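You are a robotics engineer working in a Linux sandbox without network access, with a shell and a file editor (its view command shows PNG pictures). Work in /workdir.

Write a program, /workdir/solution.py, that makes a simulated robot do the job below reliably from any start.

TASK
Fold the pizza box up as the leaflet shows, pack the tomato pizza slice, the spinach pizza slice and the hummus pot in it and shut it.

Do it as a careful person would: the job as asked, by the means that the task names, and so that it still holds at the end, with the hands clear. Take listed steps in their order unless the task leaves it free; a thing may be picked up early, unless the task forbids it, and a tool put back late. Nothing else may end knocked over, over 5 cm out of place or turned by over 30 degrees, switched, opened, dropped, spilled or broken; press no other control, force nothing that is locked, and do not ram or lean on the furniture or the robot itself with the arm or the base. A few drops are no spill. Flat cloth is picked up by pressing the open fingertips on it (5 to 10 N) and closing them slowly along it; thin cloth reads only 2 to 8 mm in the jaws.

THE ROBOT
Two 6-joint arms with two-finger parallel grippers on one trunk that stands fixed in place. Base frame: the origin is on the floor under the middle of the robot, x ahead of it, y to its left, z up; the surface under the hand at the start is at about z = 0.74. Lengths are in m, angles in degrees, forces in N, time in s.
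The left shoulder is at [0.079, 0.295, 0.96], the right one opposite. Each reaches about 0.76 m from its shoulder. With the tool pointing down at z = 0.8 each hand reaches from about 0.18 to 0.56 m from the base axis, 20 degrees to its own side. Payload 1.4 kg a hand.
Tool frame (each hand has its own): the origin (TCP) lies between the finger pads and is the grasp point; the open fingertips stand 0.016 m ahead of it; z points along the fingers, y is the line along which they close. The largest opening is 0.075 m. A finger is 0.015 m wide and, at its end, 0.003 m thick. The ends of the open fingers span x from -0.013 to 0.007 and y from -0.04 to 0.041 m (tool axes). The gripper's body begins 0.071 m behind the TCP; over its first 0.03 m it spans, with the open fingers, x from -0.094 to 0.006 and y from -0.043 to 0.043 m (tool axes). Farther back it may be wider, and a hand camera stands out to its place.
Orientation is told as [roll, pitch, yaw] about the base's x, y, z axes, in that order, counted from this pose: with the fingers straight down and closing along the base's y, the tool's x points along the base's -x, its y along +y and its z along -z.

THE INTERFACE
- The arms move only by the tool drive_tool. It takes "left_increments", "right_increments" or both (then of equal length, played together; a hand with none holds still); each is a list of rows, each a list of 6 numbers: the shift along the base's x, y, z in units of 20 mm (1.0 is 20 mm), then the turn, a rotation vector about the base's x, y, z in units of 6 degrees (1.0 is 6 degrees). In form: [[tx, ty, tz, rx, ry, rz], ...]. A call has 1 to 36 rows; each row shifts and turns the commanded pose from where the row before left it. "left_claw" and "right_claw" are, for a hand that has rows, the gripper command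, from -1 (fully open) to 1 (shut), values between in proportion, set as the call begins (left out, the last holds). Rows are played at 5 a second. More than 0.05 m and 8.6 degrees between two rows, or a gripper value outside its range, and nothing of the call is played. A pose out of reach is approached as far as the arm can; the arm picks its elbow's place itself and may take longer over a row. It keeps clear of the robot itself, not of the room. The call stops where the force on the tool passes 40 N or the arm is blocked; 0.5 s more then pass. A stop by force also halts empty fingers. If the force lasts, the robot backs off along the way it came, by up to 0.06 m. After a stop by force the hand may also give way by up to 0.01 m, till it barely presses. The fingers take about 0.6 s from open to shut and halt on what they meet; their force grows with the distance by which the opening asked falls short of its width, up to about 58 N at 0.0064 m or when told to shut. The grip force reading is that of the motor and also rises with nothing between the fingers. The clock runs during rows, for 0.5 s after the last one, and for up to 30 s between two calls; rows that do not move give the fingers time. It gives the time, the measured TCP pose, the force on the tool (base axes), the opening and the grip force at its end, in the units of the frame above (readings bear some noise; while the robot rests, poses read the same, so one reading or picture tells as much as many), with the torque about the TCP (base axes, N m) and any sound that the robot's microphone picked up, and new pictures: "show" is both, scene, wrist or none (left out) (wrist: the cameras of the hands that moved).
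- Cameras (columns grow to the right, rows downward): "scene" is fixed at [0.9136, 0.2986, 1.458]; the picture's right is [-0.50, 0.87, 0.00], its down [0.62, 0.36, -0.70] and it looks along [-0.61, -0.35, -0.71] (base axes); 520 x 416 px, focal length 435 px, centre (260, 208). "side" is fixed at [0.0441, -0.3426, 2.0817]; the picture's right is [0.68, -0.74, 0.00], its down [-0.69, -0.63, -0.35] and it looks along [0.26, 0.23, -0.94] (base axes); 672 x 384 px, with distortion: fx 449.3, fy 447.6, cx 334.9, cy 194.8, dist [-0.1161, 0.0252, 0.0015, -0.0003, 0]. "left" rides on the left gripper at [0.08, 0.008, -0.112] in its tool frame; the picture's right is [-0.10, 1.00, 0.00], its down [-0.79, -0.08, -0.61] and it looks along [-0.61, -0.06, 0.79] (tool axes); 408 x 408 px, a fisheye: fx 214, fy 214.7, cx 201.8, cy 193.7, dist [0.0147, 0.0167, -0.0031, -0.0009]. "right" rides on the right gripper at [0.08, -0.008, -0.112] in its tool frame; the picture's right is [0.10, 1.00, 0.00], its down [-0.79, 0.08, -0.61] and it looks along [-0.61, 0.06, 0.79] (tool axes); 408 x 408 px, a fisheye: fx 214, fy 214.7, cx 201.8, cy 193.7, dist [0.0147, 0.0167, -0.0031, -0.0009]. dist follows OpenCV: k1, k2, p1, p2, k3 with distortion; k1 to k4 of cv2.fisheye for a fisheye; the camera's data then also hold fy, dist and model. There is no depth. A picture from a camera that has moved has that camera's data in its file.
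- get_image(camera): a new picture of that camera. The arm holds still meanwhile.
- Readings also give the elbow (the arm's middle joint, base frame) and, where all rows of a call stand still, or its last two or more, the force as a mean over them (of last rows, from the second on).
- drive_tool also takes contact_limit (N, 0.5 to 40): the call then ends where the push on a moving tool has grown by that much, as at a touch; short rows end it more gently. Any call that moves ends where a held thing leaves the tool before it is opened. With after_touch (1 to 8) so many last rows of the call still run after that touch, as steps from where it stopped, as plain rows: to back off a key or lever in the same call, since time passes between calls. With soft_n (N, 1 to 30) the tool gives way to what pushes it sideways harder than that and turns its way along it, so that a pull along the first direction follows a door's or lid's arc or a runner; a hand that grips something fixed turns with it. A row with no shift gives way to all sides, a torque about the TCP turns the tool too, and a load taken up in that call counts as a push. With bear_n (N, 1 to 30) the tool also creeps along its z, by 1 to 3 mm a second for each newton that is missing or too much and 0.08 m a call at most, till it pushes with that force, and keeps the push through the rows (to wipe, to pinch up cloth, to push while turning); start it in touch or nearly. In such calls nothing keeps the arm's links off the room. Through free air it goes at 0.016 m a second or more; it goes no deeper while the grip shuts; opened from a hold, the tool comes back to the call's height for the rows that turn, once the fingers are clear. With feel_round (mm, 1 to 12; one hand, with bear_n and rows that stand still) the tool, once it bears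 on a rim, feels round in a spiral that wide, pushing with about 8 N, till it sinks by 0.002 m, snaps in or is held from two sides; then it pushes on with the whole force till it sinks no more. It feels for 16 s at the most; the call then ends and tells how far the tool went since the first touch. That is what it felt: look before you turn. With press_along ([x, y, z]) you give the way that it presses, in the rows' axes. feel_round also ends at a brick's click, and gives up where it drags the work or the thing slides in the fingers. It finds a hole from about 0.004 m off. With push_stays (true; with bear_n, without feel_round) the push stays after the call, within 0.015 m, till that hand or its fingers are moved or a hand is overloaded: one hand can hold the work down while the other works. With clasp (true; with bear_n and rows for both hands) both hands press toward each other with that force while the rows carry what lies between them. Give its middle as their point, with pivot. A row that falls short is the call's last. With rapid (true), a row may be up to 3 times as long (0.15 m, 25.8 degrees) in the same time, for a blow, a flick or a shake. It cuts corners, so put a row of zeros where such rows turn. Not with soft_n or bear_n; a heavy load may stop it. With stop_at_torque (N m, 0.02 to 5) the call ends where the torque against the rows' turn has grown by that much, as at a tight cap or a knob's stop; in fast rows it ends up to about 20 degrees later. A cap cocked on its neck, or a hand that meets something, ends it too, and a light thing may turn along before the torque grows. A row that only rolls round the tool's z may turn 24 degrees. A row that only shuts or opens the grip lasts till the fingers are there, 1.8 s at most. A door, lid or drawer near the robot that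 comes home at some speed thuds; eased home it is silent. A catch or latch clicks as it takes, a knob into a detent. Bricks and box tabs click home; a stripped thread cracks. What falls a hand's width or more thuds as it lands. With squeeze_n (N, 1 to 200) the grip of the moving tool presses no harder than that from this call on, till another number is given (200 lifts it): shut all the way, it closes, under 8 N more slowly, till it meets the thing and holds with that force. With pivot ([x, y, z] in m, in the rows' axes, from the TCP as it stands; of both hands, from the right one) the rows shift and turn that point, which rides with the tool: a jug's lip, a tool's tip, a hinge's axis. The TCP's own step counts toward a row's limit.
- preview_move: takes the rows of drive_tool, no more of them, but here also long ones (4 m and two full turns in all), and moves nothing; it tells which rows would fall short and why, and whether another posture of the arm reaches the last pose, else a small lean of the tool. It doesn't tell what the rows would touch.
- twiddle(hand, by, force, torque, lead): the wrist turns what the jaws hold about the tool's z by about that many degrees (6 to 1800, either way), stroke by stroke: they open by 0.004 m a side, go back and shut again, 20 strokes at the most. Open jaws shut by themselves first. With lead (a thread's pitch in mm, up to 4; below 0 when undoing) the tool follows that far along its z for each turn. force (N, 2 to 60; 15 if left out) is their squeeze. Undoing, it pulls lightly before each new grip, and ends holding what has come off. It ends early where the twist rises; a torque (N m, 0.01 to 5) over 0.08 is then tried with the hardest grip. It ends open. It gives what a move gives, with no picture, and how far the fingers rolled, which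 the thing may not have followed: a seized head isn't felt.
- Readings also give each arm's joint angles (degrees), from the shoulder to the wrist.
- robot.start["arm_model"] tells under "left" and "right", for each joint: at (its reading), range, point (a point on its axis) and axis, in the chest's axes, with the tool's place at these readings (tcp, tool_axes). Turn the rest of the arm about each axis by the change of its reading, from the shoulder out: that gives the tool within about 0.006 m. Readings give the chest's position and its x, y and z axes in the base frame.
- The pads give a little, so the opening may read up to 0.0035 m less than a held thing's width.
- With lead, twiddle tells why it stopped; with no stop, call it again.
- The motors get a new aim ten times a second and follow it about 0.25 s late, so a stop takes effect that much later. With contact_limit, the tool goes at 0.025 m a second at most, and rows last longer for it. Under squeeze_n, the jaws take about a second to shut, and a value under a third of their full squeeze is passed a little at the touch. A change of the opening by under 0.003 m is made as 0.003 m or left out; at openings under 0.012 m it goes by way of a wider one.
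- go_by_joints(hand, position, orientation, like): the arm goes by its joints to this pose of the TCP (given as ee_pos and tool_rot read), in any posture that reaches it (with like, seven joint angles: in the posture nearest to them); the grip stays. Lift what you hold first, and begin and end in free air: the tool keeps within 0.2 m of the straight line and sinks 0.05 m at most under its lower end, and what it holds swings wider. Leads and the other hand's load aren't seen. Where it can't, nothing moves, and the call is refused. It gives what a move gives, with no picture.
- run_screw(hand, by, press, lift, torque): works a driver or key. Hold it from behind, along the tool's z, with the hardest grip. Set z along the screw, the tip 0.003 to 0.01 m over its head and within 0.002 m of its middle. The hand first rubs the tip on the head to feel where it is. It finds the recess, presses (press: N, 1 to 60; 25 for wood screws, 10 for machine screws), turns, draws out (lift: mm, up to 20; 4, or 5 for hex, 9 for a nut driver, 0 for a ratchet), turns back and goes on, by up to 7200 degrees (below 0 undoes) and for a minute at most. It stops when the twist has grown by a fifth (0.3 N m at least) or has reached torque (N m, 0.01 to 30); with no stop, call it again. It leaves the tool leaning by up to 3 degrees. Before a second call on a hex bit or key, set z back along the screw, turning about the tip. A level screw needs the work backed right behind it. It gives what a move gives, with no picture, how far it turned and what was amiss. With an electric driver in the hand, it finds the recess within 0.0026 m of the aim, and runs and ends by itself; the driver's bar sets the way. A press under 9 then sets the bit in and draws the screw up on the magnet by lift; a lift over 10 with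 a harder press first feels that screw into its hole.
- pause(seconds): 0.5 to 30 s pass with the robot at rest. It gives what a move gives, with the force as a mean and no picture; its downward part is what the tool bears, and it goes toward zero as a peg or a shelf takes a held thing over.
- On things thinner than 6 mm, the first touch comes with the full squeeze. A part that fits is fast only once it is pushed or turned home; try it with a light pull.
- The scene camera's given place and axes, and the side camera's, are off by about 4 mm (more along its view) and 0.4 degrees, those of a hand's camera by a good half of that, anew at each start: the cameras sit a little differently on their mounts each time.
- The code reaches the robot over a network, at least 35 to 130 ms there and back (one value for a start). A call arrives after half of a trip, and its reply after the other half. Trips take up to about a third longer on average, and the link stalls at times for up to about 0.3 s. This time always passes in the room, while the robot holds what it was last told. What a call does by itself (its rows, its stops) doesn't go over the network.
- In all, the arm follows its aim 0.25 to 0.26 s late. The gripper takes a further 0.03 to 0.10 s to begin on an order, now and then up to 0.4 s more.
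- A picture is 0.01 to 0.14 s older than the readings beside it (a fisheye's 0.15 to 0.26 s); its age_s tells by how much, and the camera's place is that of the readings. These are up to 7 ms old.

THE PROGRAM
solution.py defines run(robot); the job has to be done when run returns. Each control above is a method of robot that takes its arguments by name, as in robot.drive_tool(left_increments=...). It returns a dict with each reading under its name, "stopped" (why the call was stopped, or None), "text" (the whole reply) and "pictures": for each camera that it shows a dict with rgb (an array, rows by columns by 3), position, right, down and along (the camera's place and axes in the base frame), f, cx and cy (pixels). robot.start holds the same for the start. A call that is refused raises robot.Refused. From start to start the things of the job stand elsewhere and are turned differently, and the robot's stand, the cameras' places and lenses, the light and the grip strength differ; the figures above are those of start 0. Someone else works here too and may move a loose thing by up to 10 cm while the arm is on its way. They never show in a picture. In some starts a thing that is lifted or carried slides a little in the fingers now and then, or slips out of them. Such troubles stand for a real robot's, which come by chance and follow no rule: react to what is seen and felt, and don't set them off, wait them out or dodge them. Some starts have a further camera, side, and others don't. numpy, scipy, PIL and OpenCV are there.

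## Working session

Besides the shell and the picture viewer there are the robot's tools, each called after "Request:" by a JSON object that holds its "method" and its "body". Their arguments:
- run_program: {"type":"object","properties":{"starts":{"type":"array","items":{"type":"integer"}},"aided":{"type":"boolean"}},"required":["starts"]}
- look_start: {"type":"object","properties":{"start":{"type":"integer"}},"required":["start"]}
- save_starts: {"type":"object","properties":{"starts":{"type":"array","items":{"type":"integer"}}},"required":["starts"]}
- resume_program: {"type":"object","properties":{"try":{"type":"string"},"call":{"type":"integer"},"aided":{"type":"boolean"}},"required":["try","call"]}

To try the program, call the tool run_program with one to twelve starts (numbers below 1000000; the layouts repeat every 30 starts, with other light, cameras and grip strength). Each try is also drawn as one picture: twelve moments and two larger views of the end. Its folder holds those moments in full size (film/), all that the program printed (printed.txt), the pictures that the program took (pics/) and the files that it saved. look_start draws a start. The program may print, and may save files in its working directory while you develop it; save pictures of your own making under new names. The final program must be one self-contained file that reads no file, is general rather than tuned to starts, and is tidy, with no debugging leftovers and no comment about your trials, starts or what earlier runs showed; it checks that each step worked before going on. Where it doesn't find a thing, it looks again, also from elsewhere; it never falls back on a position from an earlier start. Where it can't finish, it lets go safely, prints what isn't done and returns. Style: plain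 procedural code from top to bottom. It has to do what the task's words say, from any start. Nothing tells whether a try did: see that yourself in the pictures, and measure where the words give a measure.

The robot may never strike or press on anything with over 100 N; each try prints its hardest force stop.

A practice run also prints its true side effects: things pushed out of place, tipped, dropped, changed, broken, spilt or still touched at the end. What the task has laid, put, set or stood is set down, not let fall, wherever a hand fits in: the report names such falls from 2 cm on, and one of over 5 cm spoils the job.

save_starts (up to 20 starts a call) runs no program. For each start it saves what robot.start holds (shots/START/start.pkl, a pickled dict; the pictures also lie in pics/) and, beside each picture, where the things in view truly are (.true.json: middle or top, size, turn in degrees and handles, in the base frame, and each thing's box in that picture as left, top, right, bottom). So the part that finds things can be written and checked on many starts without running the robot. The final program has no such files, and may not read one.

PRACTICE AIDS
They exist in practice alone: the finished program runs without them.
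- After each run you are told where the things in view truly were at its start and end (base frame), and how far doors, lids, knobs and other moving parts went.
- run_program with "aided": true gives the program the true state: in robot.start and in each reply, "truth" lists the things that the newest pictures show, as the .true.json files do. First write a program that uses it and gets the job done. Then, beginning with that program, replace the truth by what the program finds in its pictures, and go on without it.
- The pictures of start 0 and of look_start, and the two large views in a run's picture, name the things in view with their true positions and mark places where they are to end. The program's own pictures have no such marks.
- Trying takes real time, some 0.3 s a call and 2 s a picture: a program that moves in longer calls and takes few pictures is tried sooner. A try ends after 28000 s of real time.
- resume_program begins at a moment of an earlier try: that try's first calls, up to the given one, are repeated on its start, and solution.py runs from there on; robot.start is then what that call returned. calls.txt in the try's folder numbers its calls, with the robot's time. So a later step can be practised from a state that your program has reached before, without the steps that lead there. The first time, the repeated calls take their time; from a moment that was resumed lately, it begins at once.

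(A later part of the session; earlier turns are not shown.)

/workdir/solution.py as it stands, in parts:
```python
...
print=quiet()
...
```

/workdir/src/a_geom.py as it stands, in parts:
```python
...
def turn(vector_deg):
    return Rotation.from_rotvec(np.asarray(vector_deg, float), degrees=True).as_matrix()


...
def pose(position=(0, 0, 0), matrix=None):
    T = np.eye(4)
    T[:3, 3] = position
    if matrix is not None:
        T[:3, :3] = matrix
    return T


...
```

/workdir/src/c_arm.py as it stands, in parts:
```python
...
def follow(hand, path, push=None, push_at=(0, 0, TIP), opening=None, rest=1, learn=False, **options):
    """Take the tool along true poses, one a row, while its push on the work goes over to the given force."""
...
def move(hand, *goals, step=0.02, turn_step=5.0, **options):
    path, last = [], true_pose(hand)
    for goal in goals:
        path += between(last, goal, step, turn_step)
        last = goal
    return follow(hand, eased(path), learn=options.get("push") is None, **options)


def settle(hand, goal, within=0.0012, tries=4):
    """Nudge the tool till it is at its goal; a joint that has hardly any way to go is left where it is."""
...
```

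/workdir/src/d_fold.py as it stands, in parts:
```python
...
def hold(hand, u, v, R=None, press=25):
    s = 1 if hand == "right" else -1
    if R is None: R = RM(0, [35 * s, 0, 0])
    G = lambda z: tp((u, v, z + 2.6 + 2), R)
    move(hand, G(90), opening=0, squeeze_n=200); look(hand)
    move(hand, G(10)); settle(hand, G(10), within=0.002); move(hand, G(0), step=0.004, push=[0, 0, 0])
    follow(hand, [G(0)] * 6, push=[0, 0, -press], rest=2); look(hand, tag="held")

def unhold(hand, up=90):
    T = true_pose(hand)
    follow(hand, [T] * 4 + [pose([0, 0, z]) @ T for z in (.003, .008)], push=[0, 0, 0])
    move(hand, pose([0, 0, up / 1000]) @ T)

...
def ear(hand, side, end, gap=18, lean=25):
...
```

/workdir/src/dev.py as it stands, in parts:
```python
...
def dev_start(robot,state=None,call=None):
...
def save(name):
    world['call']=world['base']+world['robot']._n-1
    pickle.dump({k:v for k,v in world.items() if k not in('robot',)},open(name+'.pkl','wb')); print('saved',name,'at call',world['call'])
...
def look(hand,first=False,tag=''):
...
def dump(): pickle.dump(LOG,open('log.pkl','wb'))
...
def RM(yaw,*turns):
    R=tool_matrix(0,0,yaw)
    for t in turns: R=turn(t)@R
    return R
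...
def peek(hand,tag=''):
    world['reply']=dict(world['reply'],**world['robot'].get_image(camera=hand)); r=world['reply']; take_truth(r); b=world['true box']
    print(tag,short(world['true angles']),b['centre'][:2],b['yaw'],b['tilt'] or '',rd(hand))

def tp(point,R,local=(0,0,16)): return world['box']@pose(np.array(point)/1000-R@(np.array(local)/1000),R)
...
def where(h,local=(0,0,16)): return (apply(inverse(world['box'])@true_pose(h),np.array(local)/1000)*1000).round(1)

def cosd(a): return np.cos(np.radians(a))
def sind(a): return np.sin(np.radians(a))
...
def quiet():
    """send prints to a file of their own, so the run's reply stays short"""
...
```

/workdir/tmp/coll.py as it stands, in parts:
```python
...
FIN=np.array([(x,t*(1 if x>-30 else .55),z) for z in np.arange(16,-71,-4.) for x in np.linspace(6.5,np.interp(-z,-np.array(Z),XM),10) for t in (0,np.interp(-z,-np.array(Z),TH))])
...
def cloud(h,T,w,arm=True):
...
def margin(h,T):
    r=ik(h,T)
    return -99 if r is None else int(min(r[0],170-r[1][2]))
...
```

```bash
cd /workdir; cat src/dev.py src/d_fold.py; cat tmp/p.sh; cat tmp/coll.py
```

```text
from a_geom import *
from b_track import *
from c_arm import *
import pickle, copy, os
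np.set_printoptions(suppress=True,linewidth=200,precision=2)
TRUE={'pizza box right side':'near side','pizza box left side':'far side','pizza box right front ear':'near front ear','pizza box left front ear':'far front ear','pizza box right back ear':'near back ear','pizza box left back ear':'far back ear','pizza box front wall':'front','pizza box wall top':'top','pizza box inner wall':'inner','pizza box back wall':'back','pizza box lid':'lid','pizza box lid flap':'flap','pizza box right lid wing':'near wing','pizza box left lid wing':'far wing'}
def take_truth(reply):
    for t in reply.get('truth',[]):
        if t['name'] in TRUE: world['true angles'][TRUE[t['name']]]=t['now']
        if t['name']=='pizza box': world['true box']=t
def short(a): return {"".join(w[0] for w in k.split()) if " " in k else k:round(float(v)) for k,v in a.items() if abs(v)>0.9}
LOG=[]
def dev_start(robot,state=None,call=None):
    world['base']=0
    if state:
        w=pickle.load(open(state,'rb')); world.update(w); world.update(robot=robot,reply=robot.start); world['base']=(call or w['call'])
        for h in HANDS: world[h]['push']=np.r_[world[h]['push'],0,0,0][:6]
        return
    start_arms(robot); world['true angles']={}; take_truth(robot.start); b=world['true box']
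    world['box']=pose([*b['centre'][:2],0.74],turn([0,0,b['yaw']-180])); world['angles']={}
    for h in HANDS: look(h,first=True)
def save(name):
    world['call']=world['base']+world['robot']._n-1
    pickle.dump({k:v for k,v in world.items() if k not in('robot',)},open(name+'.pkl','wb')); print('saved',name,'at call',world['call'])
def make_view(hand,picture,spread):
    arm=world[hand]; q=read_joints(hand); T,J=forward(hand,q+arm['offset'])
    mount=inverse(read_pose(world['reply'],hand))@camera_pose(picture)
    A=J*np.r_[[np.pi/180]*3,[1]*3][:,None]
    light,free=prepare(picture)
    return dict(picture=picture,pose=T@mount,mount=mount,centre=T[:3,3],light=light,free=free,covariance=A@np.diag((spread*np.array([.3,.5,.5,.8,.8,.8]))**2)@A.T+np.diag([1e-3]*3+[.1]*3)**2)
def look(hand,first=False,tag=''):
    if not first: world['reply']=dict(world['reply'],**world['robot'].get_image(camera=hand))
    reply=world['reply']; take_truth(reply)
    v=make_view(hand,reply['pictures'][hand],3 if first else 1)
    b=world['true box']; B=pose([*b['centre'][:2],0.74],turn([0,0,b['yaw']-180]))
    ang=dict(world['true angles'])
    before=true_pose(hand)
    LOG.append(dict(hand=hand,reply=reply,view={k:copy.copy(x) for k,x in v.items() if k not in('light','free')},box=B,angles=dict(ang),tag=tag))
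    B2,a2,sd=fit_box([v],B,ang,[.0005,.0005,.0002,.1,.1,.3],{},reaches=(25,16,10,6,4,3,3) if first else (10,6,4,3,3))
    T=v['pose']@inverse(v['mount']); q=read_joints(hand)
    if len(v['matched'])>40: world[hand]['offset']=solve(hand,T,q)[0]-q
    world['box']=B2; world['angles']=ang
    LOG[-1].update(pose=v['pose'],box2=B2)
    Tb=inverse(B2)@true_pose(hand); o=reply[hand+'_opening']
    print('look',tag,hand,len(v['matched']),'/',v['expected'],'corr',(pose_error(true_pose(hand),before)[:3]*1000).round(1),'tips',(apply(Tb,[[0,-o/2,TIP],[0,o/2,TIP]])*1000).round(1).tolist(),short(ang),b['centre'],b['yaw'],b['tilt'],'F',reply[hand+'_force'],'g',reply[hand+'_grasp_force'])
def dump(): pickle.dump(LOG,open('log.pkl','wb'))
def mm(*a): return np.array(a,float)/1000
def inbox(point,rpy,finger=0,opening=0): return world['box']@tip_pose(np.array(point)/1000,tool_matrix(*rpy),finger,opening)
def RM(yaw,*turns):
    R=tool_matrix(0,0,yaw)
    for t in turns: R=turn(t)@R
    return R
def at(point,R,finger=0,opening=0): return world['box']@tip_pose(np.array(point)/1000,R,finger,opening/1000)
def peek(hand,tag=''):
    world['reply']=dict(world['reply'],**world['robot'].get_image(camera=hand)); r=world['reply']; take_truth(r); b=world['true box']
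    print(tag,short(world['true angles']),b['centre'][:2],b['yaw'],b['tilt'] or '',rd(hand))

def tp(point,R,local=(0,0,16)): return world['box']@pose(np.array(point)/1000-R@(np.array(local)/1000),R)
def err(h,G): print('   err',(world['box'][:3,:3].T@pose_error(G,true_pose(h))[:3]*1000).round(1))
def where(h,local=(0,0,16)): return (apply(inverse(world['box'])@true_pose(h),np.array(local)/1000)*1000).round(1)

def cosd(a): return np.cos(np.radians(a))
def sind(a): return np.sin(np.radians(a))
def rd(h): r=world['reply']; return f"w {r[h+'_opening']*1000:.1f} g {r[h+'_grasp_force']} F {r[h+'_force']}"

import builtins
def quiet():
    """send prints to a file of their own, so the run's reply stays short"""
    f=open('out.txt','w'); old=builtins.print
    def p(*a,**k): k['file']=f; old(*a,**k); f.flush()
    import c_arm,dev,sys
    for m in list(sys.modules.values()):
        if getattr(m,'__file__',None) and '/workdir/src' in m.__file__: m.print=p
    return p

def preview(paths):
    call={}; n=max(len(p) for p in paths.values())
    for h,p in paths.items():
        last=world[h]['command']; rows=[]
        for T in p+p[-1:]*(n-len(p)):
            e=pose_error(T,last); rows.append(np.r_[e[:3]/0.02,np.degrees(e[3:])/6].round(5).tolist()); last=T
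        call[h+'_increments']=rows
    return world['robot'].preview_move(**call)

SEEN={}
def short(a):
    out={}
    for k,v in a.items():
        if abs(v-SEEN.get(k,0))>0.9: SEEN[k]=v; out["".join(w[0] for w in k.split()) if " " in k else k]=round(float(v))
    return out
from dev import *

CREASE = 0.0042 / 0.157        # N m for each degree of spring and metre of crease
LENGTH = {"far side": 157, "near side": 157, "far wing": 140, "near wing": 140, "flap": 164}

def crease_frame(name, along):
    parent, point, axis, _ = PANELS[name]
    out = np.cross([0, 0, 1.0], axis)
    T = pose(point + np.abs(axis) * along / 1000, np.stack([out, -axis, [0, 0, 1]], 1))
    return world["box"] @ panel_poses(world["angles"])[parent] @ T

def wrench(T, at_, force):
    return np.r_[force, np.cross(T[:3, :3] @ at_, force)]

def stiffness(hand, at_):
    T, J = forward(hand, read_joints(hand))
    Jp = J[:3] + np.cross(J[3:].T, T[:3, :3] @ at_).T
    return np.linalg.inv(Jp @ (Jp / STIFFNESS).T)

def first_lift(hand, name, along, yaw, top, L=49, inset=2, squeeze=17, press=24, step=6, slack=11):
    R0 = tool_matrix(0, 0, yaw); wide = (L + inset + slack) / 1000
    def frame():
        C = crease_frame(name, along)
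        R = world["box"][:3, :3] @ R0
        return C, R, -np.sign(R[:, 1] @ C[:3, 0])
    def G(z, w=wide):
        C, R, inner = frame()
        return tip_pose(apply(C, mm(-inset, 0, z + 1.3)), turn(2.3 * C[:3, 1]) @ R, inner, w)
    move(hand, G(70), G(25), opening=wide, squeeze_n=200); look(hand)
    move(hand, G(8), step=0.01); settle(hand, G(8)); move(hand, G(0), step=0.003, push=[0, 0, 0])
    follow(hand, [G(0)] * 3, push=[0, 0, -12]); print('  pressed', rd(hand))
    follow(hand, [G(0, wide - slack / 1000 * f) for f in (0, .25, .5, .75, 1, 1, 1)], push=[0, 0, -12], opening=0, squeeze_n=9); peek(hand, "closed")
    T = true_pose(hand)
    follow(hand, [T] * 4, push=[0, 0, -press]); follow(hand, [T] * 2, push=[0, 0, -press], opening=0, squeeze_n=squeeze); peek(hand, "gripped")
    C, R, inner = frame(); T0 = true_pose(hand)
    pivot = apply(T0, [0, inner * world["reply"][hand + "_opening"] / 2, TIP])
    for a in range(step, top + 1, step):
        w = world["reply"][hand + "_opening"]
        ok = follow(hand, [tip_pose(pivot, turn(-C[:3, 1] * (a - f * step)) @ T0[:3, :3], inner, w) for f in (.67, .33, 0)],
                    push=[0, 0, -press + max(0, a - 18) * 0.25], push_at=(0, inner * w / 2, TIP))
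        if not ok or world["reply"][hand + "_opening"] < 0.02: break
        if a % 12 == 0: peek(hand, f"  roll {a}")
    peek(hand, f"rolled {a}")
    T = true_pose(hand); w = world["reply"][hand + "_opening"]
    follow(hand, [T] * 3 + [pose([0, 0, z]) @ T for z in (.002, .004, .006)], push=[0, 0, 0], opening=min(w + 0.008, WIDEST), squeeze_n=200)
    play({hand: [world[hand]["command"]] * 2}, {hand: WIDEST})
    move(hand, T @ pose([0, 0, -0.045]), G(70)); look(hand)

def hold(hand, u, v, R=None, press=25):
    s = 1 if hand == "right" else -1
    if R is None: R = RM(0, [35 * s, 0, 0])
    G = lambda z: tp((u, v, z + 2.6 + 2), R)
    move(hand, G(90), opening=0, squeeze_n=200); look(hand)
    move(hand, G(10)); settle(hand, G(10), within=0.002); move(hand, G(0), step=0.004, push=[0, 0, 0])
    follow(hand, [G(0)] * 6, push=[0, 0, -press], rest=2); look(hand, tag="held")

def unhold(hand, up=90):
    T = true_pose(hand)
    follow(hand, [T] * 4 + [pose([0, 0, z]) @ T for z in (.003, .008)], push=[0, 0, 0])
    move(hand, pose([0, 0, up / 1000]) @ T)

def moment(a, s, length):
    return CREASE * length / 1000 * max(0, min(a - s, a - 0.66 * (a - 20)))

def bear(hand, poses, forces, at_, rows=4, gain=0.4, tag="", **options):
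    extra = np.zeros(3)
    for k in range(0, len(poses), rows):
        if not follow(hand, poses[k:k + rows], push=[f + extra for f in forces[k:k + rows]], push_at=at_, **options): raise SystemExit
        T = true_pose(hand); e = apply(poses[k:k + rows][-1], at_) - apply(T, at_)
        d = np.clip(stiffness(hand, at_) @ e * gain, -1, 1); extra += d; world[hand]["push"] += wrench(T, at_, d)
        B = world["box"][:3, :3].T
        peek(hand, f"{tag} at {where(hand, at_ * 1000)} err {(B @ e * 1000).round(1)} F {(B @ world[hand]['push'][:3]).round(1)}")

def sweep(hand, name, along, R0, L, top):
    def frame():
        C = crease_frame(name, along); R = world["box"][:3, :3] @ R0
        return C, R, np.sign(R[:, 1] @ C[:3, 0])
    C, R, outer = frame()
    at_ = mm(7 if abs(R0[2, 0]) > 0.1 else 0, outer * 37.5, 16)
    def G(r, z): return pose(apply(C, mm(r, 0, z)) - R @ at_, R)
    s = world["angles"][name]
    def rho(a): return L * np.interp(a, [90, 135], [0.62, 0.7])
    def spot(a):
        if a < 90: return L * cosd(a) + 1.3 * sind(a), max(3, min(rho(a), L * sind(a) - 12))
        return rho(a) * cosd(a) + 1.3 * sind(a), rho(a) * sind(a) - 1.3 * cosd(a)
    def force(a):
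        M = moment(a, s, LENGTH[name]) * 1000
        if a < 90: return C[:3, :3] @ [-M / (L * sind(max(a, 20))) - 1.2, 0, 0]
        return C[:3, :3] @ np.array([-sind(a), 0, cosd(a)]) * M / rho(a)
    r0, z0 = spot(s); r0 += 9
    move(hand, G(r0, 70), opening=WIDEST, squeeze_n=200); move(hand, G(r0, L * sind(s) + 15)); look(hand); C, R, outer = frame()
    move(hand, G(r0, z0 + 1), step=0.008); settle(hand, G(r0, z0), within=0.002)
    move(hand, G(*spot(s)), step=0.004)
    angles = list(np.linspace(s, top, 32)) + [top] * 4
    bear(hand, [G(*spot(a)) for a in angles], [force(a) for a in angles], at_, tag=name)
    back = np.linspace(top, 90, 6); f = world[hand]["push"][:3]
    follow(hand, [G(*spot(x)) for x in back] + [G(14, 33), G(22, 40)], push=[f * (x - 90) / (top - 90) for x in back] + [np.zeros(3)] * 2, push_at=at_)
    move(hand, G(24, 90)); look(hand, tag="swept")

def ear(hand, side, end, gap=18, lean=25):
    su, sv = (1 if side == "far" else -1), (1 if end == "front" else -1)
    name = f"{side} {end} ear"
    R = RM(-90 * sv, [-lean * sv, 0, 0]); inner = -np.sign(R[0, 1]) * su
    def G(u, v, z, w=75): return tp((su * u, sv * v, z), R, (0, inner * w / 2, 16))
    def spot(p, rho=38): return 94 - rho * sind(p), 78.3 + rho * cosd(p)
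    s = world["angles"].get(name, 0); p0 = s - 42
    move(hand, G(*spot(p0), 100), opening=WIDEST, squeeze_n=200); move(hand, G(*spot(p0), 65)); look(hand)
    move(hand, G(*spot(p0), 29), step=0.01)
    ps = np.linspace(p0, 125, 24); B = world["box"][:3, :3]
    bear(hand, [G(*spot(p), 29) for p in ps], [B @ [-su * cosd(p + 15), -sv * sind(p + 15), 0] * moment(p + 15, s, 44) / 0.038 for p in ps], mm(0, inner * 37.5, 16), rows=6, tag=name)
    for w, u, v in ((55, 63, 52), (38, 68, 47), (27, 72, 46), (gap, 94.3 - gap, 46)):
        follow(hand, [G(u, v, 29, w)] * 3, opening=w / 1000, push=B @ [su * 1.5 * (w > 30), 0, 0])
        peek(hand, f"  squeeze {where(hand, (0, inner * w / 2, 16))}")
    for w, u, v in ((38, 66, 50), (60, 56, 70)):
        follow(hand, [G(u, v, 31, w)] * 3, opening=w / 1000)
    move(hand, G(56, 95, 34, 60), G(56, 100, 100, 60)); look(hand, tag="ear")
#!/bin/bash
# print the newest run's output, compactly
d=$(ls -d /workdir/runs/* | tail -1); sed -e 's/np.float64//g' -e "s/'//g" -e 's/, 0.741\]/]/' $d/out.txt | head -${1:-200} | cut -c1-${2:-220}
import sys; sys.path.insert(0,'/workdir/tmp')
from reach import *
from scipy.spatial import cKDTree
def boxpts(x,y,z,n=6):
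    g=np.stack(np.meshgrid(*[np.linspace(a,b,max(2,int(abs(b-a)/n)+1)) for a,b in (x,y,z)]),-1).reshape(-1,3); return g
def cyl(a,b,r,n=8):
    a,b=np.array(a,float),np.array(b,float); d=unit(b-a); e=unit(np.cross(d,[.3,.5,.8])); f=np.cross(d,e)
    return np.array([a+(b-a)*t+rr*(e*np.cos(p)+f*np.sin(p)) for t in np.linspace(0,1,int(np.linalg.norm(b-a)/n)+2) for rr in ((r,r/2) if t in(0,1) else (r,)) for p in np.linspace(0,6.28,int(r*6.28/n)+3)])
Z=[16,-4,-33,-55,-70]; XM=[-8,-20,-45,-94,-94]; TH=[3,8,20,28,28]
FIN=np.array([(x,t*(1 if x>-30 else .55),z) for z in np.arange(16,-71,-4.) for x in np.linspace(6.5,np.interp(-z,-np.array(Z),XM),10) for t in (0,np.interp(-z,-np.array(Z),TH))])
BODY=np.vstack([boxpts((-94,6),(-43,43),(-71,-101),8),cyl((-44,0,-101),(-44,0,-200),31),cyl((-14,0,-125),(80,0,-112),5),boxpts((68,92),(-20,20),(-100,-124),8)])
def handpts(w): return np.vstack([FIN+[0,w/2,0],(FIN+[0,w/2,0])*[1,-1,1],BODY])
def cloud(h,T,w,arm=True):
    P=apply(T,handpts(w)/1000)*1000
    if not arm: return P
    r=ik(h,T)
    if r is None: return None
    a=world[h]; M=np.eye(4); pts=[]; ax=[]
    for p,x,ang in zip(a['points'],a['axes'],r[1]-a['at']):
        pts.append(apply(M,p)*1000); ax.append(M[:3,:3]@x); M=M@about(p,x*ang)
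    c=apply(T,mm(-44,0,-166))*1000; d=unit(pts[4]-c)
    return np.vstack([P,cyl(c+d*25,c+d*78,33),cyl(pts[3]-ax[3]*40,pts[3]+ax[3]*40,38),cyl(pts[3],c+d*50,33),cyl(pts[2],pts[3],33,12),cyl(pts[1],pts[2],35,15)])
def gap(A,B): return -1 if A is None or B is None else cKDTree(A).query(B)[0].min().round(0)
def boxcloud(angles,names=None):
    out=[]
    for n,T in panel_poses(angles).items():
        if names and n not in names: continue
        o=PANELS[n][3]; g=boxpts((o[:,0].min()*1000,o[:,0].max()*1000),(o[:,1].min()*1000,o[:,1].max()*1000),(0,2.6),3)
        g=g[inside(o,g[:,:2]/1000*0.9999)]; out.append(apply(world['box']@T,g/1000)*1000)
    return np.vstack(out)
def margin(h,T):
    r=ik(h,T)
    return -99 if r is None else int(min(r[0],170-r[1][2]))
if __name__=='__main__':
    world['box']=pose([0.388,-0.124,0.74],turn([0,0,5]))
    for ln,L,v in (('used',RM(-15,[-33,-10,0]),45),('y0l35',RM(0,[-35,0,0]),50),('y0l40',RM(0,[-40,0,0]),50),('y-20',RM(-20,[-40,-10,0]),50),('y-90',RM(-90,[-35,0,0]),50),('y-90',RM(-90,[-45,0,0]),50)):
        A=cloud('left',tp((0,v,4),L),0)
        for lean,vp in ((15,-25),(25,-35),(35,-35)):
            R=RM(90,[lean,0,0])
            print(ln,margin('left',tp((0,v,4),L)),lean,vp,[[gap(A,cloud('right',tp((s*u,vp,z),R,(7,-s*37.5,16)),75)) for u,z in((146,80),(146,4),(91,35),(55,12),(100,80))] for s in (1,-1)],[margin('right',tp((u,vp,4),R)) for u in(110,-110)])
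```

```bash
cd /workdir; ls runs | tail -8; ls runs/028_start28 runs/028_start28/film; ls tmp; cat tmp/reach.py; cat tmp/earchk2.py; cat runs/028_start28/out.txt | tail -30 | cut -c1-220; nproc; free -g
```

```text
022_start28
023_start28
024_start28
025_start28
026_start28
027_start28
028_start28
029_start28
runs/028_start28:
calls.txt
film
film.png
lifted.pkl
log.pkl
out.txt
pics
printed.txt
sides.pkl
solution.py

runs/028_start28/film:
00_78s.png
01_90s.png
02_102s.png
03_124s.png
04_140s.png
05_161s.png
06_181s.png
07_203s.png
08_226s.png
09_268s.png
10_300s.png
11_328s.png
__pycache__
a.png
all0.png
all1.png
all2.png
blk.py
calib.py
coll.py
earchk.py
earchk2.py
fits.pkl
flatfit.py
geo.py
lag.py
lag2.py
lag3.py
lag4.py
lay.py
maps.py
mont.py
ortho.py
p.sh
reach.py
reach2.py
s0_left.png
s0_right.png
s0_scene.png
s0_side.png
shape.py
tips.py
import pickle,sys,numpy as np
sys.path.insert(0,'/workdir/src')
from dev import *
class R: start=pickle.load(open('/workdir/shots/0/start.pkl','rb'))
start_arms(R)
def ik(h,T):
    a=world[h]; best=None
    az=np.degrees(np.arctan2(T[1,3]-a['points'][0][1],T[0,3]-a['points'][0][0]))
    for q6 in (-90,0,90):
        q=np.array([az*(1 if h=='right' else -1),45,90,45,90,q6]); q,ok=solve(h,T,q)
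        q[5]=(q[5]+180)%360-180
        m=np.minimum(q-a['range'][:,0],a['range'][:,1]-q).min()
        if ok and (best is None or m>best[0]): best=(m,q)
    return best
if __name__=='__main__':
    print(world['left']['axes'].round(2),world['left']['range'])
    h='right'
    for yaw in (0,90,-90):
      for tilt in (-20,-10,0,10,20,30,45):
        ok=[]
        for r in np.arange(0.1,0.8,0.02):
            b=ik(h,tip_pose([0.06+r,-0.3,0.745],turn([0,-tilt,0])@tool_matrix(0,0,yaw)))
            if b and b[0]>3 and b[1][2]<165: ok.append(r)
        print('yaw',yaw,'tilt',tilt,np.round([min(ok),max(ok)],2) if ok else None, ik(h,tip_pose([0.06+max(ok),-0.3,0.745],turn([0,-tilt,0])@tool_matrix(0,0,yaw)))[1] if ok else '')
from coll import *
import itertools
def earpose(su,sv,a):
    d=44 if su>0 else 32
    dirn=90*sv+su*sv*a
    yaw=dirn-180 if su>0 else dirn
    return tp((su*92.5+d*cosd(dirn),sv*78.3+d*sind(dirn),30),RM(yaw))
world['box']=pose([.41,-.15,0.74],turn([0,0,5]))
for su in (1,-1):
    B=np.vstack([cloud('right',earpose(su,1,a),3) for a in range(0,161,16)]+[cloud('right',pose([0,0,z])@earpose(su,1,a),30) for a in (0,90) for z in (.025,.05)])
    tree=cKDTree(B)
    W=np.vstack([boxcloud({'far side':82,'near side':82,'inner':15,'far front ear':0,'near front ear':0},['far side','near side','far front ear','near front ear','inner'])])
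    wt=cKDTree(W); res=[]
    for u,v,yaw,lean,tu in itertools.product((-70,-50,50,70) ,(122,),(0,-30,-60,-90,-120,-150,30),(35,42),(-20,0,20)):
        if u*su>0: continue
        H=tp((u,v,4),RM(yaw,[-lean,tu,0])); m=margin('left',H)
        if m<8: continue
        A=cloud('left',H,0)
        res.append((int(tree.query(A)[0].min()),int(wt.query(A[A[:,2]>752])[0].min()),int(A[len(FIN)*2:,2].min()-740),m,u,v,yaw,lean,tu))
    res=[r for r in res if r[1]>6 and r[2]>20]
    print(su); [print(r) for r in sorted(res)[::-1][:8]]
rolled 36 {'ns': 16, 'inner': 14, 'fs': 16, 'fw': 13, 'nw': 12, 'flap': 16} [0.383, -0.129] -176.0  w 12.2 g 0.0 F [-0.7, -0.5, 16.7]
look  right 162 / 245 corr [0.8 1.2 1.5] tips [[-74.5, -219.7, 75.1], [-149.3, -219.8, 72.3]] {'ns': 16, 'inner': 14, 'fs': 16, 'fw': 13, 'nw': 12, 'flap': 16} [0.384, -0.128, 0.742] -175.0 0 F [6.4, 2.2, -0.4] g 0.1
saved lifted at call 155
look  left 265 / 283 corr [ 3.9 10.3 -5.9] tips [[14.8, 60.4, 90.8], [14.8, 60.4, 90.8]] {'ns': 16, 'inner': 14, 'fs': 16, 'fw': 13, 'nw': 12, 'flap': 16} [0.384, -0.128, 0.742] -175.0 0 F [-4.9, 4.4, 1.3] g 43.0
look held left 207 / 220 corr [ 3.9 -4.4  6.9] tips [[10.9, 50.1, 4.7], [10.9, 50.1, 4.7]] {'ns': 16, 'inner': 14, 'fs': 16, 'fw': 13, 'nw': 12, 'flap': 16} [0.384, -0.128, 0.741] -175.0 0 F [0.3, -0.5, 19.9] g 42.9
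look  right 97 / 134 corr [ 1.2 -2.1 -0.8] tips [[-73.5, -32.8, 29.4], [-148.3, -32.3, 29.8]] {'ns': 16, 'inner': 14, 'fs': 16, 'fw': 13, 'nw': 12, 'flap': 16} [0.384, -0.128, 0.741] -175.0 0 F [0.7, -0.1, 3.0] g 0.1
near side at [-135.7  -35.    11.5] err [0.2 0.  0.6] F [ 3.4 -0.1  0.3] {'ns': 20, 'inner': 14, 'fs': 16, 'fw': 13, 'nw': 12, 'flap': 16} [0.384, -0.128] -175.0  w 75.1 g 1.5 F [-5.2, 0.5, -4.8]
near side at [-129.7  -35.2   22.5] err [1.9 0.2 0.7] F [ 4.7 -0.1  0.6] {'ns': 35, 'inner': 14, 'fs': 16, 'fw': 13, 'nw': 12, 'flap': 16} [0.384, -0.128] -175.0  w 75.1 g 0.8 F [-5.4, -0.3, -4.0]
near side at [-124.1  -35.4   30.2] err [6.6 0.4 1.3] F [ 4.9 -0.3  1.2] {'ns': 46, 'inner': 14, 'fs': 16, 'fw': 13, 'nw': 12, 'flap': 16} [0.384, -0.128] -175.0  w 75.1 g 0.7 F [-12.9, 0.2, 1.2]
near side at [-121.5  -35.5   31.9] err [16.4  0.5 -0.2] F [ 5.7 -0.4  1.3] {'ns': 49, 'inner': 14, 'fs': 16, 'fw': 13, 'nw': 12, 'flap': 16} [0.384, -0.128] -175.0  w 75.1 g 1.2 F [-14.4, -0.1, 2.0]
near side at [-87.2 -34.9  40.1] err [-4.9 -0.1 -8.3] F [7.  0.3 0.1] {'ns': 108, 'inner': 14, 'fs': 16, 'fw': 13, 'nw': 12, 'flap': 16} [0.384, -0.128] -175.0  w 75.1 g 0.8 F [-7.4, -1.3, 4.5]
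near side at [-59.1 -34.   34.2] err [-24.2  -1.   -2. ] F [ 6.2  0.3 -1.5] {'ns': 135, 'nfe': -1, 'nbe': -1, 'inner': 14, 'fs': 16, 'fw': 13, 'nw': 12, 'flap': 16} [0.384, -0.128] -175.0  w 75.1 g 1.1 F [-11.4, -0.8, 3.
near side at [-57.6 -33.8  32.4] err [-16.8  -1.2  -2.6] F [ 5.1  0.3 -3.6] {'ns': 138, 'nfe': -6, 'nbe': -6, 'inner': 14, 'fs': 16, 'fw': 13, 'nw': 12, 'flap': 16} [0.384, -0.128] -175.0  w 75.1 g 0.5 F [-10.2, -0.3, 5.
near side at [-55.  -34.   29.3] err [-11.4  -1.   -4.5] F [ 3.7  0.6 -6.4] {'ns': 143, 'nfe': -19, 'nbe': -19, 'inner': 14, 'fs': 16, 'fw': 13, 'nw': 12, 'flap': 16} [0.384, -0.128] -175.0  w 75.1 g 1.2 F [-9.3, -2.1, 1
near side at [-55.7 -33.3  29. ] err [-10.8  -1.7  -4.2] F [ 3.4  0.7 -7.4] {'ns': 144, 'nfe': -21, 'nbe': -21, 'inner': 14, 'fs': 16, 'fw': 13, 'nw': 12, 'flap': 16} [0.384, -0.128] -175.0  w 75.1 g 1.4 F [-6.0, -1.4, 9
look swept right 151 / 157 corr [-0.1 -0.4  0.2] tips [[-40.0, -28.5, 94.9], [-114.8, -28.2, 94.4]] {'ns': 83, 'nfe': -8, 'nbe': -7, 'inner': 14, 'fs': 16, 'fw': 13, 'nw': 12, 'flap': 16} [0.384, -0.128, 0.741] -175.0 0 
look  left 245 / 262 corr [-2.4  4.3 -7.6] tips [[-49.9, 55.0, 85.0], [-49.9, 55.0, 85.0]] {'ns': 83, 'nfe': -7, 'nbe': -7, 'inner': 14, 'fs': 16, 'fw': 13, 'nw': 12, 'flap': 16} [0.384, -0.128, 0.741] -175.0 0 F [6.4, -
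look held left 192 / 209 corr [ 4.5 -5.7  7.2] tips [[-49.4, 50.8, 4.2], [-49.4, 50.8, 4.2]] {'ns': 83, 'nfe': -7, 'nbe': -7, 'inner': 14, 'fs': 16, 'fw': 13, 'nw': 12, 'flap': 16} [0.384, -0.128, 0.741] -175.0 0 F [-1.9
look  right 117 / 128 corr [-2.6 -1.8 -4.6] tips [[145.3, -31.2, 29.4], [70.5, -31.0, 29.8]] {'ns': 83, 'nfe': -7, 'nbe': -7, 'inner': 14, 'fs': 16, 'fw': 13, 'nw': 12, 'flap': 16} [0.384, -0.128, 0.741] -175.0 0 F [-0.4
far side at [133.7 -36.3   9.9] err [1.7 1.3 2.3] F [-3.4  0.   0.2] {'ns': 83, 'nfe': -7, 'nbe': -7, 'inner': 14, 'fs': 22, 'fw': 13, 'nw': 12, 'flap': 16} [0.384, -0.128] -175.0  w 75.1 g 0.7 F [8.8, 0.0, -2.2]
far side at [127.4 -36.1  20.4] err [0.4 1.1 2.8] F [-4.8  0.   0.7] {'ns': 83, 'nfe': -7, 'nbe': -7, 'inner': 14, 'fs': 36, 'fw': 13, 'nw': 12, 'flap': 16} [0.384, -0.128] -175.0  w 75.1 g 0.8 F [11.1, 0.0, -2.1]
far side at [119.2 -36.5  28.8] err [-1.8  1.5  2.7] F [-5.   0.   1.2] {'ns': 83, 'nfe': -7, 'nbe': -7, 'inner': 14, 'fs': 50, 'fw': 13, 'nw': 12, 'flap': 16} [0.384, -0.128] -175.0  w 75.1 g 0.9 F [12.2, -0.3, -2.3]
far side at [106.4 -36.5  36.3] err [-1.3  1.5 -4.6] F [-4.8  0.3  0.4] {'ns': 83, 'nfe': -7, 'nbe': -7, 'inner': 14, 'fs': 67, 'fw': 13, 'nw': 12, 'flap': 16} [0.383, -0.128] -175.0  w 75.1 g 1.1 F [10.0, -0.6, 0.2]
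far side at [ 84.9 -35.8  33.3] err [ 7.2  0.8 -1.5] F [-5.7  0.5 -0.5] {'ns': 83, 'nfe': -7, 'nbe': -7, 'inner': 14, 'fs': 93, 'fw': 13, 'nw': 12, 'flap': 16} [0.383, -0.128] -175.0  w 75.1 g 0.7 F [9.3, -0.6, 0.7]
far side at [ 67.2 -35.9  27.6] err [16.1  0.9  4.5] F [-5.2  0.5 -2.4] {'ns': 83, 'nfe': -7, 'nbe': -7, 'inner': 14, 'fs': 127, 'fw': 13, 'nw': 12, 'flap': 16} [0.383, -0.128] -175.0  w 75.1 g 1.2 F [8.3, 0.1, 0.7]
far side at [ 63.6 -35.9  24.8] err [10.9  0.9  5.1] F [-4.4  0.4 -3.9] {'ns': 83, 'nfe': -7, 'nbe': -7, 'inner': 14, 'fs': 135, 'fbe': -1, 'ffe': -1, 'fw': 13, 'nw': 12, 'flap': 16} [0.383, -0.128] -175.0  w 75.1 g 0.8 
far side at [ 62.8 -36.1  23.6] err [3.7 1.1 1.2] F [-3.3  0.5 -5.7] {'ns': 83, 'nfe': -7, 'nbe': -7, 'inner': 14, 'fs': 136, 'fbe': -3, 'ffe': -3, 'fw': 13, 'nw': 12, 'flap': 16} [0.383, -0.128] -175.0  w 75.1 g 1.1 F [
far side at [ 62.8 -36.1  23.3] err [3.7 1.1 1.5] F [-3.2  0.5 -5.7] {'ns': 83, 'nfe': -7, 'nbe': -7, 'inner': 14, 'fs': 136, 'fbe': -4, 'ffe': -4, 'fw': 13, 'nw': 12, 'flap': 16} [0.383, -0.128] -175.0  w 75.1 g 0.9 F [
look swept right 118 / 124 corr [ 0.   0.4 -0.2] tips [[114.8, -27.5, 90.0], [40.1, -28.3, 90.8]] {'ns': 83, 'nfe': -7, 'nbe': -7, 'inner': 14, 'fs': 79, 'fbe': -1, 'ffe': -1, 'fw': 13, 'nw': 12, 'flap': 16} [0.383, -0.1
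saved sides at call 225
2
               total        used        free      shared  buff/cache   available
Mem:               3           0           3           0           0           3
Swap:              0           0           0
```

View /workdir/start0/pics/000_scene.png

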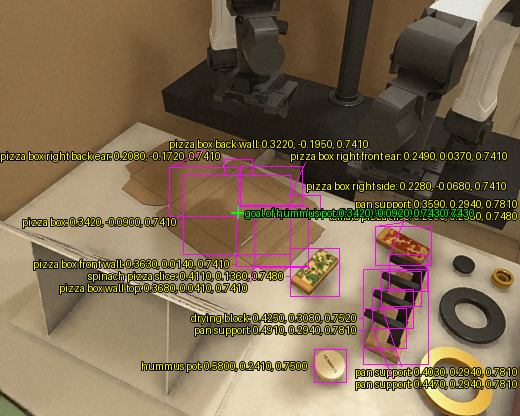

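```bash
cd /workdir/tmp; cat > earchk3.py <<'E'
from coll import *
import itertools
def earpose(su,sv,a):
    d=44 if su>0 else 32
    dirn=90*sv+su*sv*a
    yaw=dirn-180 if su>0 else dirn
    return tp((su*92.5+d*cosd(dirn),sv*78.3+d*sind(dirn),30),RM(yaw))
world['box']=pose([.41,-.15,0.74],turn([0,0,5]))
trees={}
for su in (1,-1):
  for sv in (1,-1):
    print(su,sv,[margin('right',earpose(su,sv,a)) for a in (-5,0,90,158)])
    trees[su,sv]=cKDTree(np.vstack([cloud('right',earpose(su,sv,a),3) for a in range(0,161,16)]+[cloud('right',pose([0,0,z])@earpose(su,sv,a),30) for a in (0,90) for z in (.025,.05)]))
res=[]
for u,v,yaw,lean in itertools.product((-55,0,25,55) ,(174,),(0,-30,-60,-90,30),(30,40)):
    H=tp((u,v,4),RM(yaw,[-lean,0,0])); m=margin('left',H)
    if m<8: continue
    A=cloud('left',H,0)
    res.append(([int(t.query(A)[0].min()) for t in trees.values()],int(A[len(FIN)*2:,2].min()-740),m,u,v,yaw,lean))
for r in res: print(r)
E
python3 earchk3.py
```

```text
1 1 [0, 4, 25, 25]
1 -1 [28, 33, 35, 35]
-1 1 [47, 46, 45, 26]
-1 -1 [30, 35, 51, 48]
([0, 134, 0, 129], 57, 53, -55, 174, 0, 30)
([19, 150, 3, 146], 43, 47, -55, 174, 0, 40)
([1, 106, 0, 111], 59, 55, -55, 174, -30, 30)
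([1, 124, 1, 130], 44, 48, -55, 174, -30, 40)
([1, 108, 0, 79], 59, 54, -55, 174, -60, 30)
([7, 123, 0, 102], 35, 46, -55, 174, -60, 40)
([2, 103, 0, 76], 58, 50, -55, 174, -90, 30)
([4, 122, 0, 95], 33, 42, -55, 174, -90, 40)
([13, 161, 0, 127], 37, 49, -55, 174, 30, 30)
([38, 176, 2, 149], 16, 44, -55, 174, 30, 40)
([1, 131, 6, 140], 57, 62, 0, 174, 0, 30)
([13, 148, 21, 156], 43, 53, 0, 174, 0, 40)
([0, 91, 4, 135], 59, 63, 0, 174, -30, 30)
([2, 111, 17, 151], 44, 54, 0, 174, -30, 40)
([0, 87, 1, 99], 59, 64, 0, 174, -60, 30)
([1, 104, 0, 120], 35, 55, 0, 174, -60, 40)
([0, 84, 0, 87], 58, 63, 0, 174, -90, 30)
([0, 104, 0, 106], 33, 55, 0, 174, -90, 40)
([4, 143, 1, 124], 37, 55, 0, 174, 30, 30)
([31, 158, 0, 146], 16, 52, 0, 174, 30, 40)
([1, 131, 7, 150], 57, 62, 25, 174, 0, 30)
([16, 148, 27, 165], 43, 52, 25, 174, 0, 40)
([0, 93, 16, 146], 59, 62, 25, 174, -30, 30)
([1, 112, 30, 163], 44, 53, 25, 174, -30, 40)
([0, 79, 4, 109], 59, 63, 25, 174, -60, 30)
([1, 99, 13, 125], 35, 54, 25, 174, -60, 40)
([0, 82, 0, 94], 58, 64, 25, 174, -90, 30)
([0, 98, 1, 114], 33, 55, 25, 174, -90, 40)
([6, 136, 1, 128], 37, 56, 25, 174, 30, 30)
([29, 152, 2, 151], 16, 52, 25, 174, 30, 40)
([6, 131, 16, 163], 57, 61, 55, 174, 0, 30)
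([24, 148, 33, 178], 43, 52, 55, 174, 0, 40)
([0, 104, 35, 160], 59, 60, 55, 174, -30, 30)
([4, 121, 47, 176], 44, 53, 55, 174, -30, 40)
([0, 73, 23, 122], 59, 61, 55, 174, -60, 30)
([0, 95, 34, 137], 35, 53, 55, 174, -60, 40)
([1, 79, 1, 107], 58, 63, 55, 174, -90, 30)
([0, 95, 2, 127], 33, 54, 55, 174, -90, 40)
([9, 134, 1, 133], 37, 58, 55, 174, 30, 30)
([26, 151, 13, 156], 16, 51, 55, 174, 30, 40)
```

```bash
cd /workdir; python3 - <<'E'
s=open('src/d_fold.py').read()
i=s.index('def ear(')
s=s[:i]+'''def ear(hand, side, end, top=157, squeeze=16, start=0):
    su, sv = (1 if side == "far" else -1), (1 if end == "front" else -1)
    name = f"{side} {end} ear"; d = 44 if su > 0 else 33
    def G(a, z, out=0):
        way = 90 * sv + su * sv * a
        return tp((su * (91.5 + out) + d * cosd(way), sv * 78.3 + d * sind(way), z), RM(way - 180 * (su > 0)))
    lean = 36 * cosd(world["angles"][side + " side"])
    move(hand, G(start, 100, lean), opening=0.04, squeeze_n=200); move(hand, G(start, 68, lean)); look(hand)
    move(hand, G(start, 29, lean), step=0.01); settle(hand, G(start, 28, lean), within=0.002); peek(hand, f"  down {where(hand)}")
    follow(hand, [G(start, 28, lean * f) for f in (1, 1, 1, .7, .4, 0, 0)], opening=0, squeeze_n=squeeze); peek(hand, f"  pinched {where(hand)}")
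    for a0, a1 in ((start, 45), (45, 90), (90, 130), (130, top)):
        follow(hand, [G(a, 28) for a in np.linspace(a0, a1, 8)[1:]]); peek(hand, f"  twist {a1} {where(hand)}")
    follow(hand, [G(a, 28) for a in np.linspace(top, 92, 10)[1:]]); peek(hand, f"  back {where(hand)}")
    follow(hand, [G(92, 28)] * 3, opening=0.02, squeeze_n=200)
    move(hand, G(92, 100)); look(hand, tag="ear")
'''
open('src/d_fold.py','w').write(s)
E
cat > solution.py <<'E'
import sys; sys.path.insert(0,'/workdir/src')
from d_fold import *
print=quiet()
def run(robot):
    dev_start(robot,'/workdir/runs/028_start28/sides.pkl')
    move('right',tp((0,-130,120),RM(90,[28,0,0])))
    unhold('left',70); hold('left',55,172,RM(0,[-42,0,0]),press=14)
    move('right',tp((90,-120,110),RM(90)))
    ear('right','far','back'); ear('right','near','back'); save('backears')
    ear('right','near','front'); ear('right','far','front',start=10); save('ears')
    dump()
E
```

```text
(no output)
```

Request:
{"method": "resume_program", "body": {"try": "028_start28", "call": 225, "aided": true}}

```text
start 28: the program ran to its end; ended at 462 s after 92 calls; force stops 0; side effects: pz box inner is still touched; picture: runs/030_start28/film.png
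truly, at the start (base frame, m): pizza box middle [0.387, -0.124, 0.741], turned -176.0 degrees; tomato pizza slice middle [0.326, 0.181, 0.748], turned -153.0 degrees; pizza box inside top [0.387, -0.126, 0.743], turned -176.0 degrees; spinach pizza slice middle [0.573, 0.091, 0.748], turned 11.0 degrees; hummus pot middle [0.711, 0.115, 0.75], turned -168.0 degrees; pizza box right side middle [0.271, -0.133, 0.741], turned to 0.0 degrees (shut 90.0, open 0.0); burner body middle [0.463, 0.58, 0.788], turned -90.0 degrees; pizza box right front ear middle [0.263, -0.026, 0.741], turned to -0.0 degrees (shut 90.0, open 0.0); small flame crown middle [0.298, 0.412, 0.75], turned -90.0 degrees; pizza box front wall middle [0.379, -0.018, 0.741], turned to -0.0 degrees (shut 90.0, open 0.0); pizza box wall top middle [0.377, 0.01, 0.741], turned to -0.0 degrees (shut 90.0, open 0.0); pizza box right back ear middle [0.28, -0.238, 0.741], turned to 0.0 degrees (shut 90.0, open 0.0); pizza box back wall middle [0.395, -0.23, 0.741], turned to -0.0 degrees (shut 90.0, open 0.0); pizza box inner wall middle [0.375, 0.037, 0.741], turned to 0.0 degrees (shut 90.0, open 0.0); enamel ring middle [0.408, 0.377, 0.747], turned -90.0 degrees; small enamel disc middle [0.298, 0.34, 0.747], turned -90.0 degrees
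truly, at the end (base frame, m): pizza box middle [0.401, -0.132, 0.743], turned -169.0 degrees; tomato pizza slice middle [0.326, 0.181, 0.748], turned -153.0 degrees; pizza box inside top [0.402, -0.134, 0.744], turned -169.0 degrees; spinach pizza slice middle [0.573, 0.091, 0.748], turned 11.0 degrees; hummus pot middle [0.711, 0.115, 0.75], turned -168.0 degrees; pizza box inner wall middle [0.371, 0.026, 0.741], turned to 6.1 degrees (shut 90.0, open 0.0); pizza box wall top middle [0.376, -0.001, 0.742], turned to -3.9 degrees (shut 90.0, open 0.0); pizza box left front ear middle [0.453, -0.037, 0.774], turned to 77.5 degrees (shut 90.0, open 0.0); pizza box front wall middle [0.381, -0.028, 0.743], turned to -2.9 degrees (shut 90.0, open 0.0); pizza box right front ear middle [0.322, -0.064, 0.772], turned to 81.7 degrees (shut 90.0, open 0.0); pizza box left side middle [0.497, -0.114, 0.767], turned to 77.6 degrees (shut 90.0, open 0.0); pizza box right side middle [0.309, -0.151, 0.767], turned to 83.1 degrees (shut 90.0, open 0.0); pizza box left back ear middle [0.486, -0.2, 0.772], turned to 81.5 degrees (shut 90.0, open 0.0); pizza box right back ear middle [0.351, -0.226, 0.769], turned to 81.6 degrees (shut 90.0, open 0.0); pan support middle [0.409, 0.244, 0.781], turned 90.0 degrees; drying block middle [0.475, 0.258, 0.752], turned -90.0 degrees
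truly, parts that move: pizza box right side turns from 90 (shut) to 0 (open) degrees: 0 at the start, 0 to 91.2 on the way, 83.1 at the end; pizza box right front ear turns from 90 (shut) to 0 (open) degrees: -0 at the start, -7.4 to 156.4 on the way, 81.7 at the end; pizza box front wall turns from 90 (shut) to 0 (open) degrees: -0 at the start, -5 to 0.1 on the way, -2.9 at the end; pizza box wall top turns from 90 (shut) to 0 (open) degrees: -0 at the start, -4.1 to 0.1 on the way, -3.9 at the end; pizza box right back ear turns from 90 (shut) to 0 (open) degrees: 0 at the start, -7.4 to 156.1 on the way, 81.6 at the end; pizza box back wall turns from 90 (shut) to 0 (open) degrees: -0 at the start, -0.9 to 0.6 on the way, 0.4 at the end; pizza box inner wall turns from 90 (shut) to 0 (open) degrees: 0 at the start, 0 to 13.5 on the way, 6.1 at the end; pizza box left side turns from 90 (shut) to 0 (open) degrees: 78.9 at the start, 77.6 to 90.8 on the way, 77.6 at the end
```

```bash
cd /workdir; tmp/p.sh 100 200
```

```text
look  left 230 / 251 corr [-5.6 -0.3 -4.1] tips [[49.2, 171.3, 91.4], [49.2, 171.3, 91.4]] {ns: 83, nfe: -7, nbe: -7, inner: 14, fs: 79, fbe: -1, ffe: -1, fw: 13, nw: 12, flap: 16} [0.383, -0.128] -17
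look held left 186 / 212 corr [-0.2 -0.8  0.6] tips [[54.8, 171.8, 2.3], [54.8, 171.8, 2.3]] {front: -2, top: -4, inner: 6} [0.383, -0.128, 0.743] -175.0 0 F [1.7, -1.1, 13.9] g 43.6
look  right 88 / 131 corr [-0.7  2.6 -3.4] tips [[116.5, -119.0, 63.1], [76.8, -119.0, 63.3]] {} [0.383, -0.128, 0.743] -175.0 0 F [-1.0, 0.3, 3.4] g 0.1
  down [  97.  -122.1   28.2] {} [0.383, -0.128] -175.0  w 39.7 g 0.1 F [-1.0, -0.1, 2.5]
  pinched [  92.6 -119.8   25.6] {fs: 91, fbe: 1} [0.385, -0.128] -175.0  w 2.6 g 26.6 F [9.5, 0.6, 0.5]
  twist 45 [  59.8 -108.6   25.5] {fbe: 45} [0.385, -0.128] -175.0  w 2.3 g 26.1 F [1.1, 0.1, -0.3]
  twist 90 [ 45.6 -75.9  26.1] {front: -3, fbe: 90} [0.385, -0.128] -175.0  w 2.3 g 26.4 F [2.0, 0.4, -0.2]
  twist 130 [ 55.8 -45.4  26.7] {inner: 7, fbe: 129} [0.385, -0.128] -175.0 1 w 2.3 g 26.2 F [-1.0, 0.9, 0.1]
  twist 157 [ 72.6 -32.4  27.1] {front: -5, fbe: 155} [0.385, -0.128] -175.0 1 w 2.3 g 25.3 F [0.9, 1.2, -1.5]
  back [ 45.5 -73.   27.1] {front: -4, fbe: 93} [0.385, -0.128] -175.0  w 2.3 g 25.8 F [0.0, 1.3, -0.7]
look ear right 212 / 227 corr [ 3.1 -0.3 -0.7] tips [[46.7, -87.1, 97.5], [47.6, -66.8, 97.3]] {fs: 79, fbe: 82} [0.385, -0.128, 0.744] -175.0 0 F [-0.6, 0.8, -2.6] g 0.1
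look  right 110 / 144 corr [ 2.2 -1.1  3. ] tips [[-116.1, -113.2, 68.4], [-75.8, -113.1, 67.9]] {} [0.385, -0.128, 0.744] -175.0 0 F [-0.7, 0.9, 2.6] g 0.0
  down [ -96.8 -111.2   27.3] {} [0.385, -0.128] -175.0  w 40.3 g 0.1 F [4.0, 0.1, -2.6]
  pinched [ -91.5 -110.8   27.5] {ns: 91, nbe: 0} [0.383, -0.128] -175.0  w 2.3 g 47.2 F [-5.0, -1.1, 1.4]
  twist 45 [ -67.9 -100.8   27.9] {front: -2, nbe: 44, inner: 6} [0.383, -0.128] -175.0  w 2.6 g 18.9 F [-4.9, -0.4, 1.8]
  twist 90 [-57.3 -77.   28.7] {ns: 90, nbe: 89} [0.383, -0.128] -175.0  w 2.6 g 19.3 F [-5.9, -2.7, 1.8]
  twist 130 [-64.1 -55.8  28. ] {nbe: 129} [0.383, -0.128] -175.0 1 w 2.6 g 18.7 F [6.9, 2.1, -1.3]
  twist 157 [-77.  -46.2  27.9] {nbe: 156} [0.383, -0.128] -175.0 1 w 2.6 g 19.0 F [4.9, 1.7, -1.3]
  back [-56.4 -76.9  27.9] {nbe: 92} [0.383, -0.128] -175.0 1 w 2.6 g 18.2 F [5.6, 0.7, -2.0]
look ear right 232 / 268 corr [-0.3  1.9 -0.4] tips [[-55.3, -86.2, 100.2], [-56.1, -65.6, 100.1]] {ns: 83, nbe: 82} [0.383, -0.128, 0.743] -175.0 1 F [-0.3, 0.6, -2.8] g 0.1
saved backears at call 277
look  right 63 / 76 corr [-3.6 -1.8 -3.4] tips [[-81.3, 109.4, 63.4], [-120.7, 109.5, 63.8]] {} [0.383, -0.128, 0.743] -175.0 1 F [-1.5, 0.6, 2.9] g 0.1
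  down [-96.4 111.7  28. ] {} [0.383, -0.128] -175.0 1 w 39.4 g 0.1 F [-0.7, 0.9, 3.5]
  pinched [-92.2 112.7  29. ] {ns: 90, nfe: 0} [0.384, -0.128] -175.0 1 w 2.9 g 15.8 F [-4.0, -3.3, 1.3]
  twist 45 [-69.2 103.6  29.2] {nfe: 44, front: -3} [0.384, -0.128] -175.0 1 w 2.6 g 18.5 F [-4.7, -3.7, 2.2]
  twist 90 [-58.6  80.4  27.4] {nfe: 90, front: -1} [0.384, -0.128] -175.0  w 2.6 g 18.9 F [4.0, 5.2, -0.6]
  twist 130 [-66.8  58.4  26.1] {nfe: 130} [0.384, -0.128] -175.0  w 2.6 g 18.7 F [4.7, 4.8, -3.0]
  twist 157 [-79.7  48.8  26.8] {nfe: 156} [0.384, -0.128] -175.0  w 2.6 g 19.0 F [3.9, 2.3, -2.4]
  back [-60.4  79.6  28.5] {nfe: 93, front: -3} [0.384, -0.128] -175.0  w 2.6 g 19.0 F [-4.2, -4.0, 0.5]
look ear right 148 / 164 corr [ 4.6 -0.5 -0.4] tips [[-55.2, 66.4, 97.9], [-54.4, 86.1, 97.7]] {ns: 83, nfe: 82} [0.384, -0.128, 0.744] -175.0 0 F [0.5, 0.0, -4.1] g 0.1
look  right 181 / 218 corr [-1.7 -3.1  0.5] tips [[68.7, 116.1, 71.3], [107.7, 123.2, 71.1]] {} [0.384, -0.128, 0.744] -175.0 0 F [-0.6, 1.2, 3.7] g 0.1
  down [ 90.9 121.6  30.8] {} [0.384, -0.128] -175.0  w 39.7 g 0.0 F [-0.9, 0.1, 3.6]
  pinched [ 85.1 122.3  23.7] {fs: 90, ffe: 10} [0.384, -0.128] -175.0 1 w 2.3 g 55.3 F [3.6, 2.8, -0.5]
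  twist 45 [ 62.2 110.   23.6] {ffe: 44} [0.384, -0.128] -175.0 1 w 2.6 g 19.5 F [-2.0, -0.4, -0.7]
  twist 90 [49.2 79.6 23.7] {ffe: 89} [0.384, -0.128] -175.0 1 w 2.6 g 19.5 F [1.2, 1.3, 0.8]
  twist 130 [59.3 51.7 23.5] {ffe: 129} [0.384, -0.128] -175.0 1 w 2.6 g 19.0 F [2.0, 1.2, 0.3]
  twist 157 [79.  44.7 23.2] {ffe: 144} [0.401, -0.132] -169.0 1 w 3.2 g 19.9 F [6.0, 5.6, 0.1]
  back [57.5 80.  23. ] {ffe: 86} [0.402, -0.132] -169.0 1 w 2.6 g 16.4 F [6.6, 3.7, -0.3]
look ear right 113 / 150 corr [ 0.4  1.6 -1.4] tips [[37.1, 68.5, 94.3], [38.5, 88.2, 94.1]] {fs: 78, ffe: 78} [0.401, -0.132, 0.743] -169.0 1 F [0.2, -1.1, -4.4] g 0.2
saved ears at call 317
```

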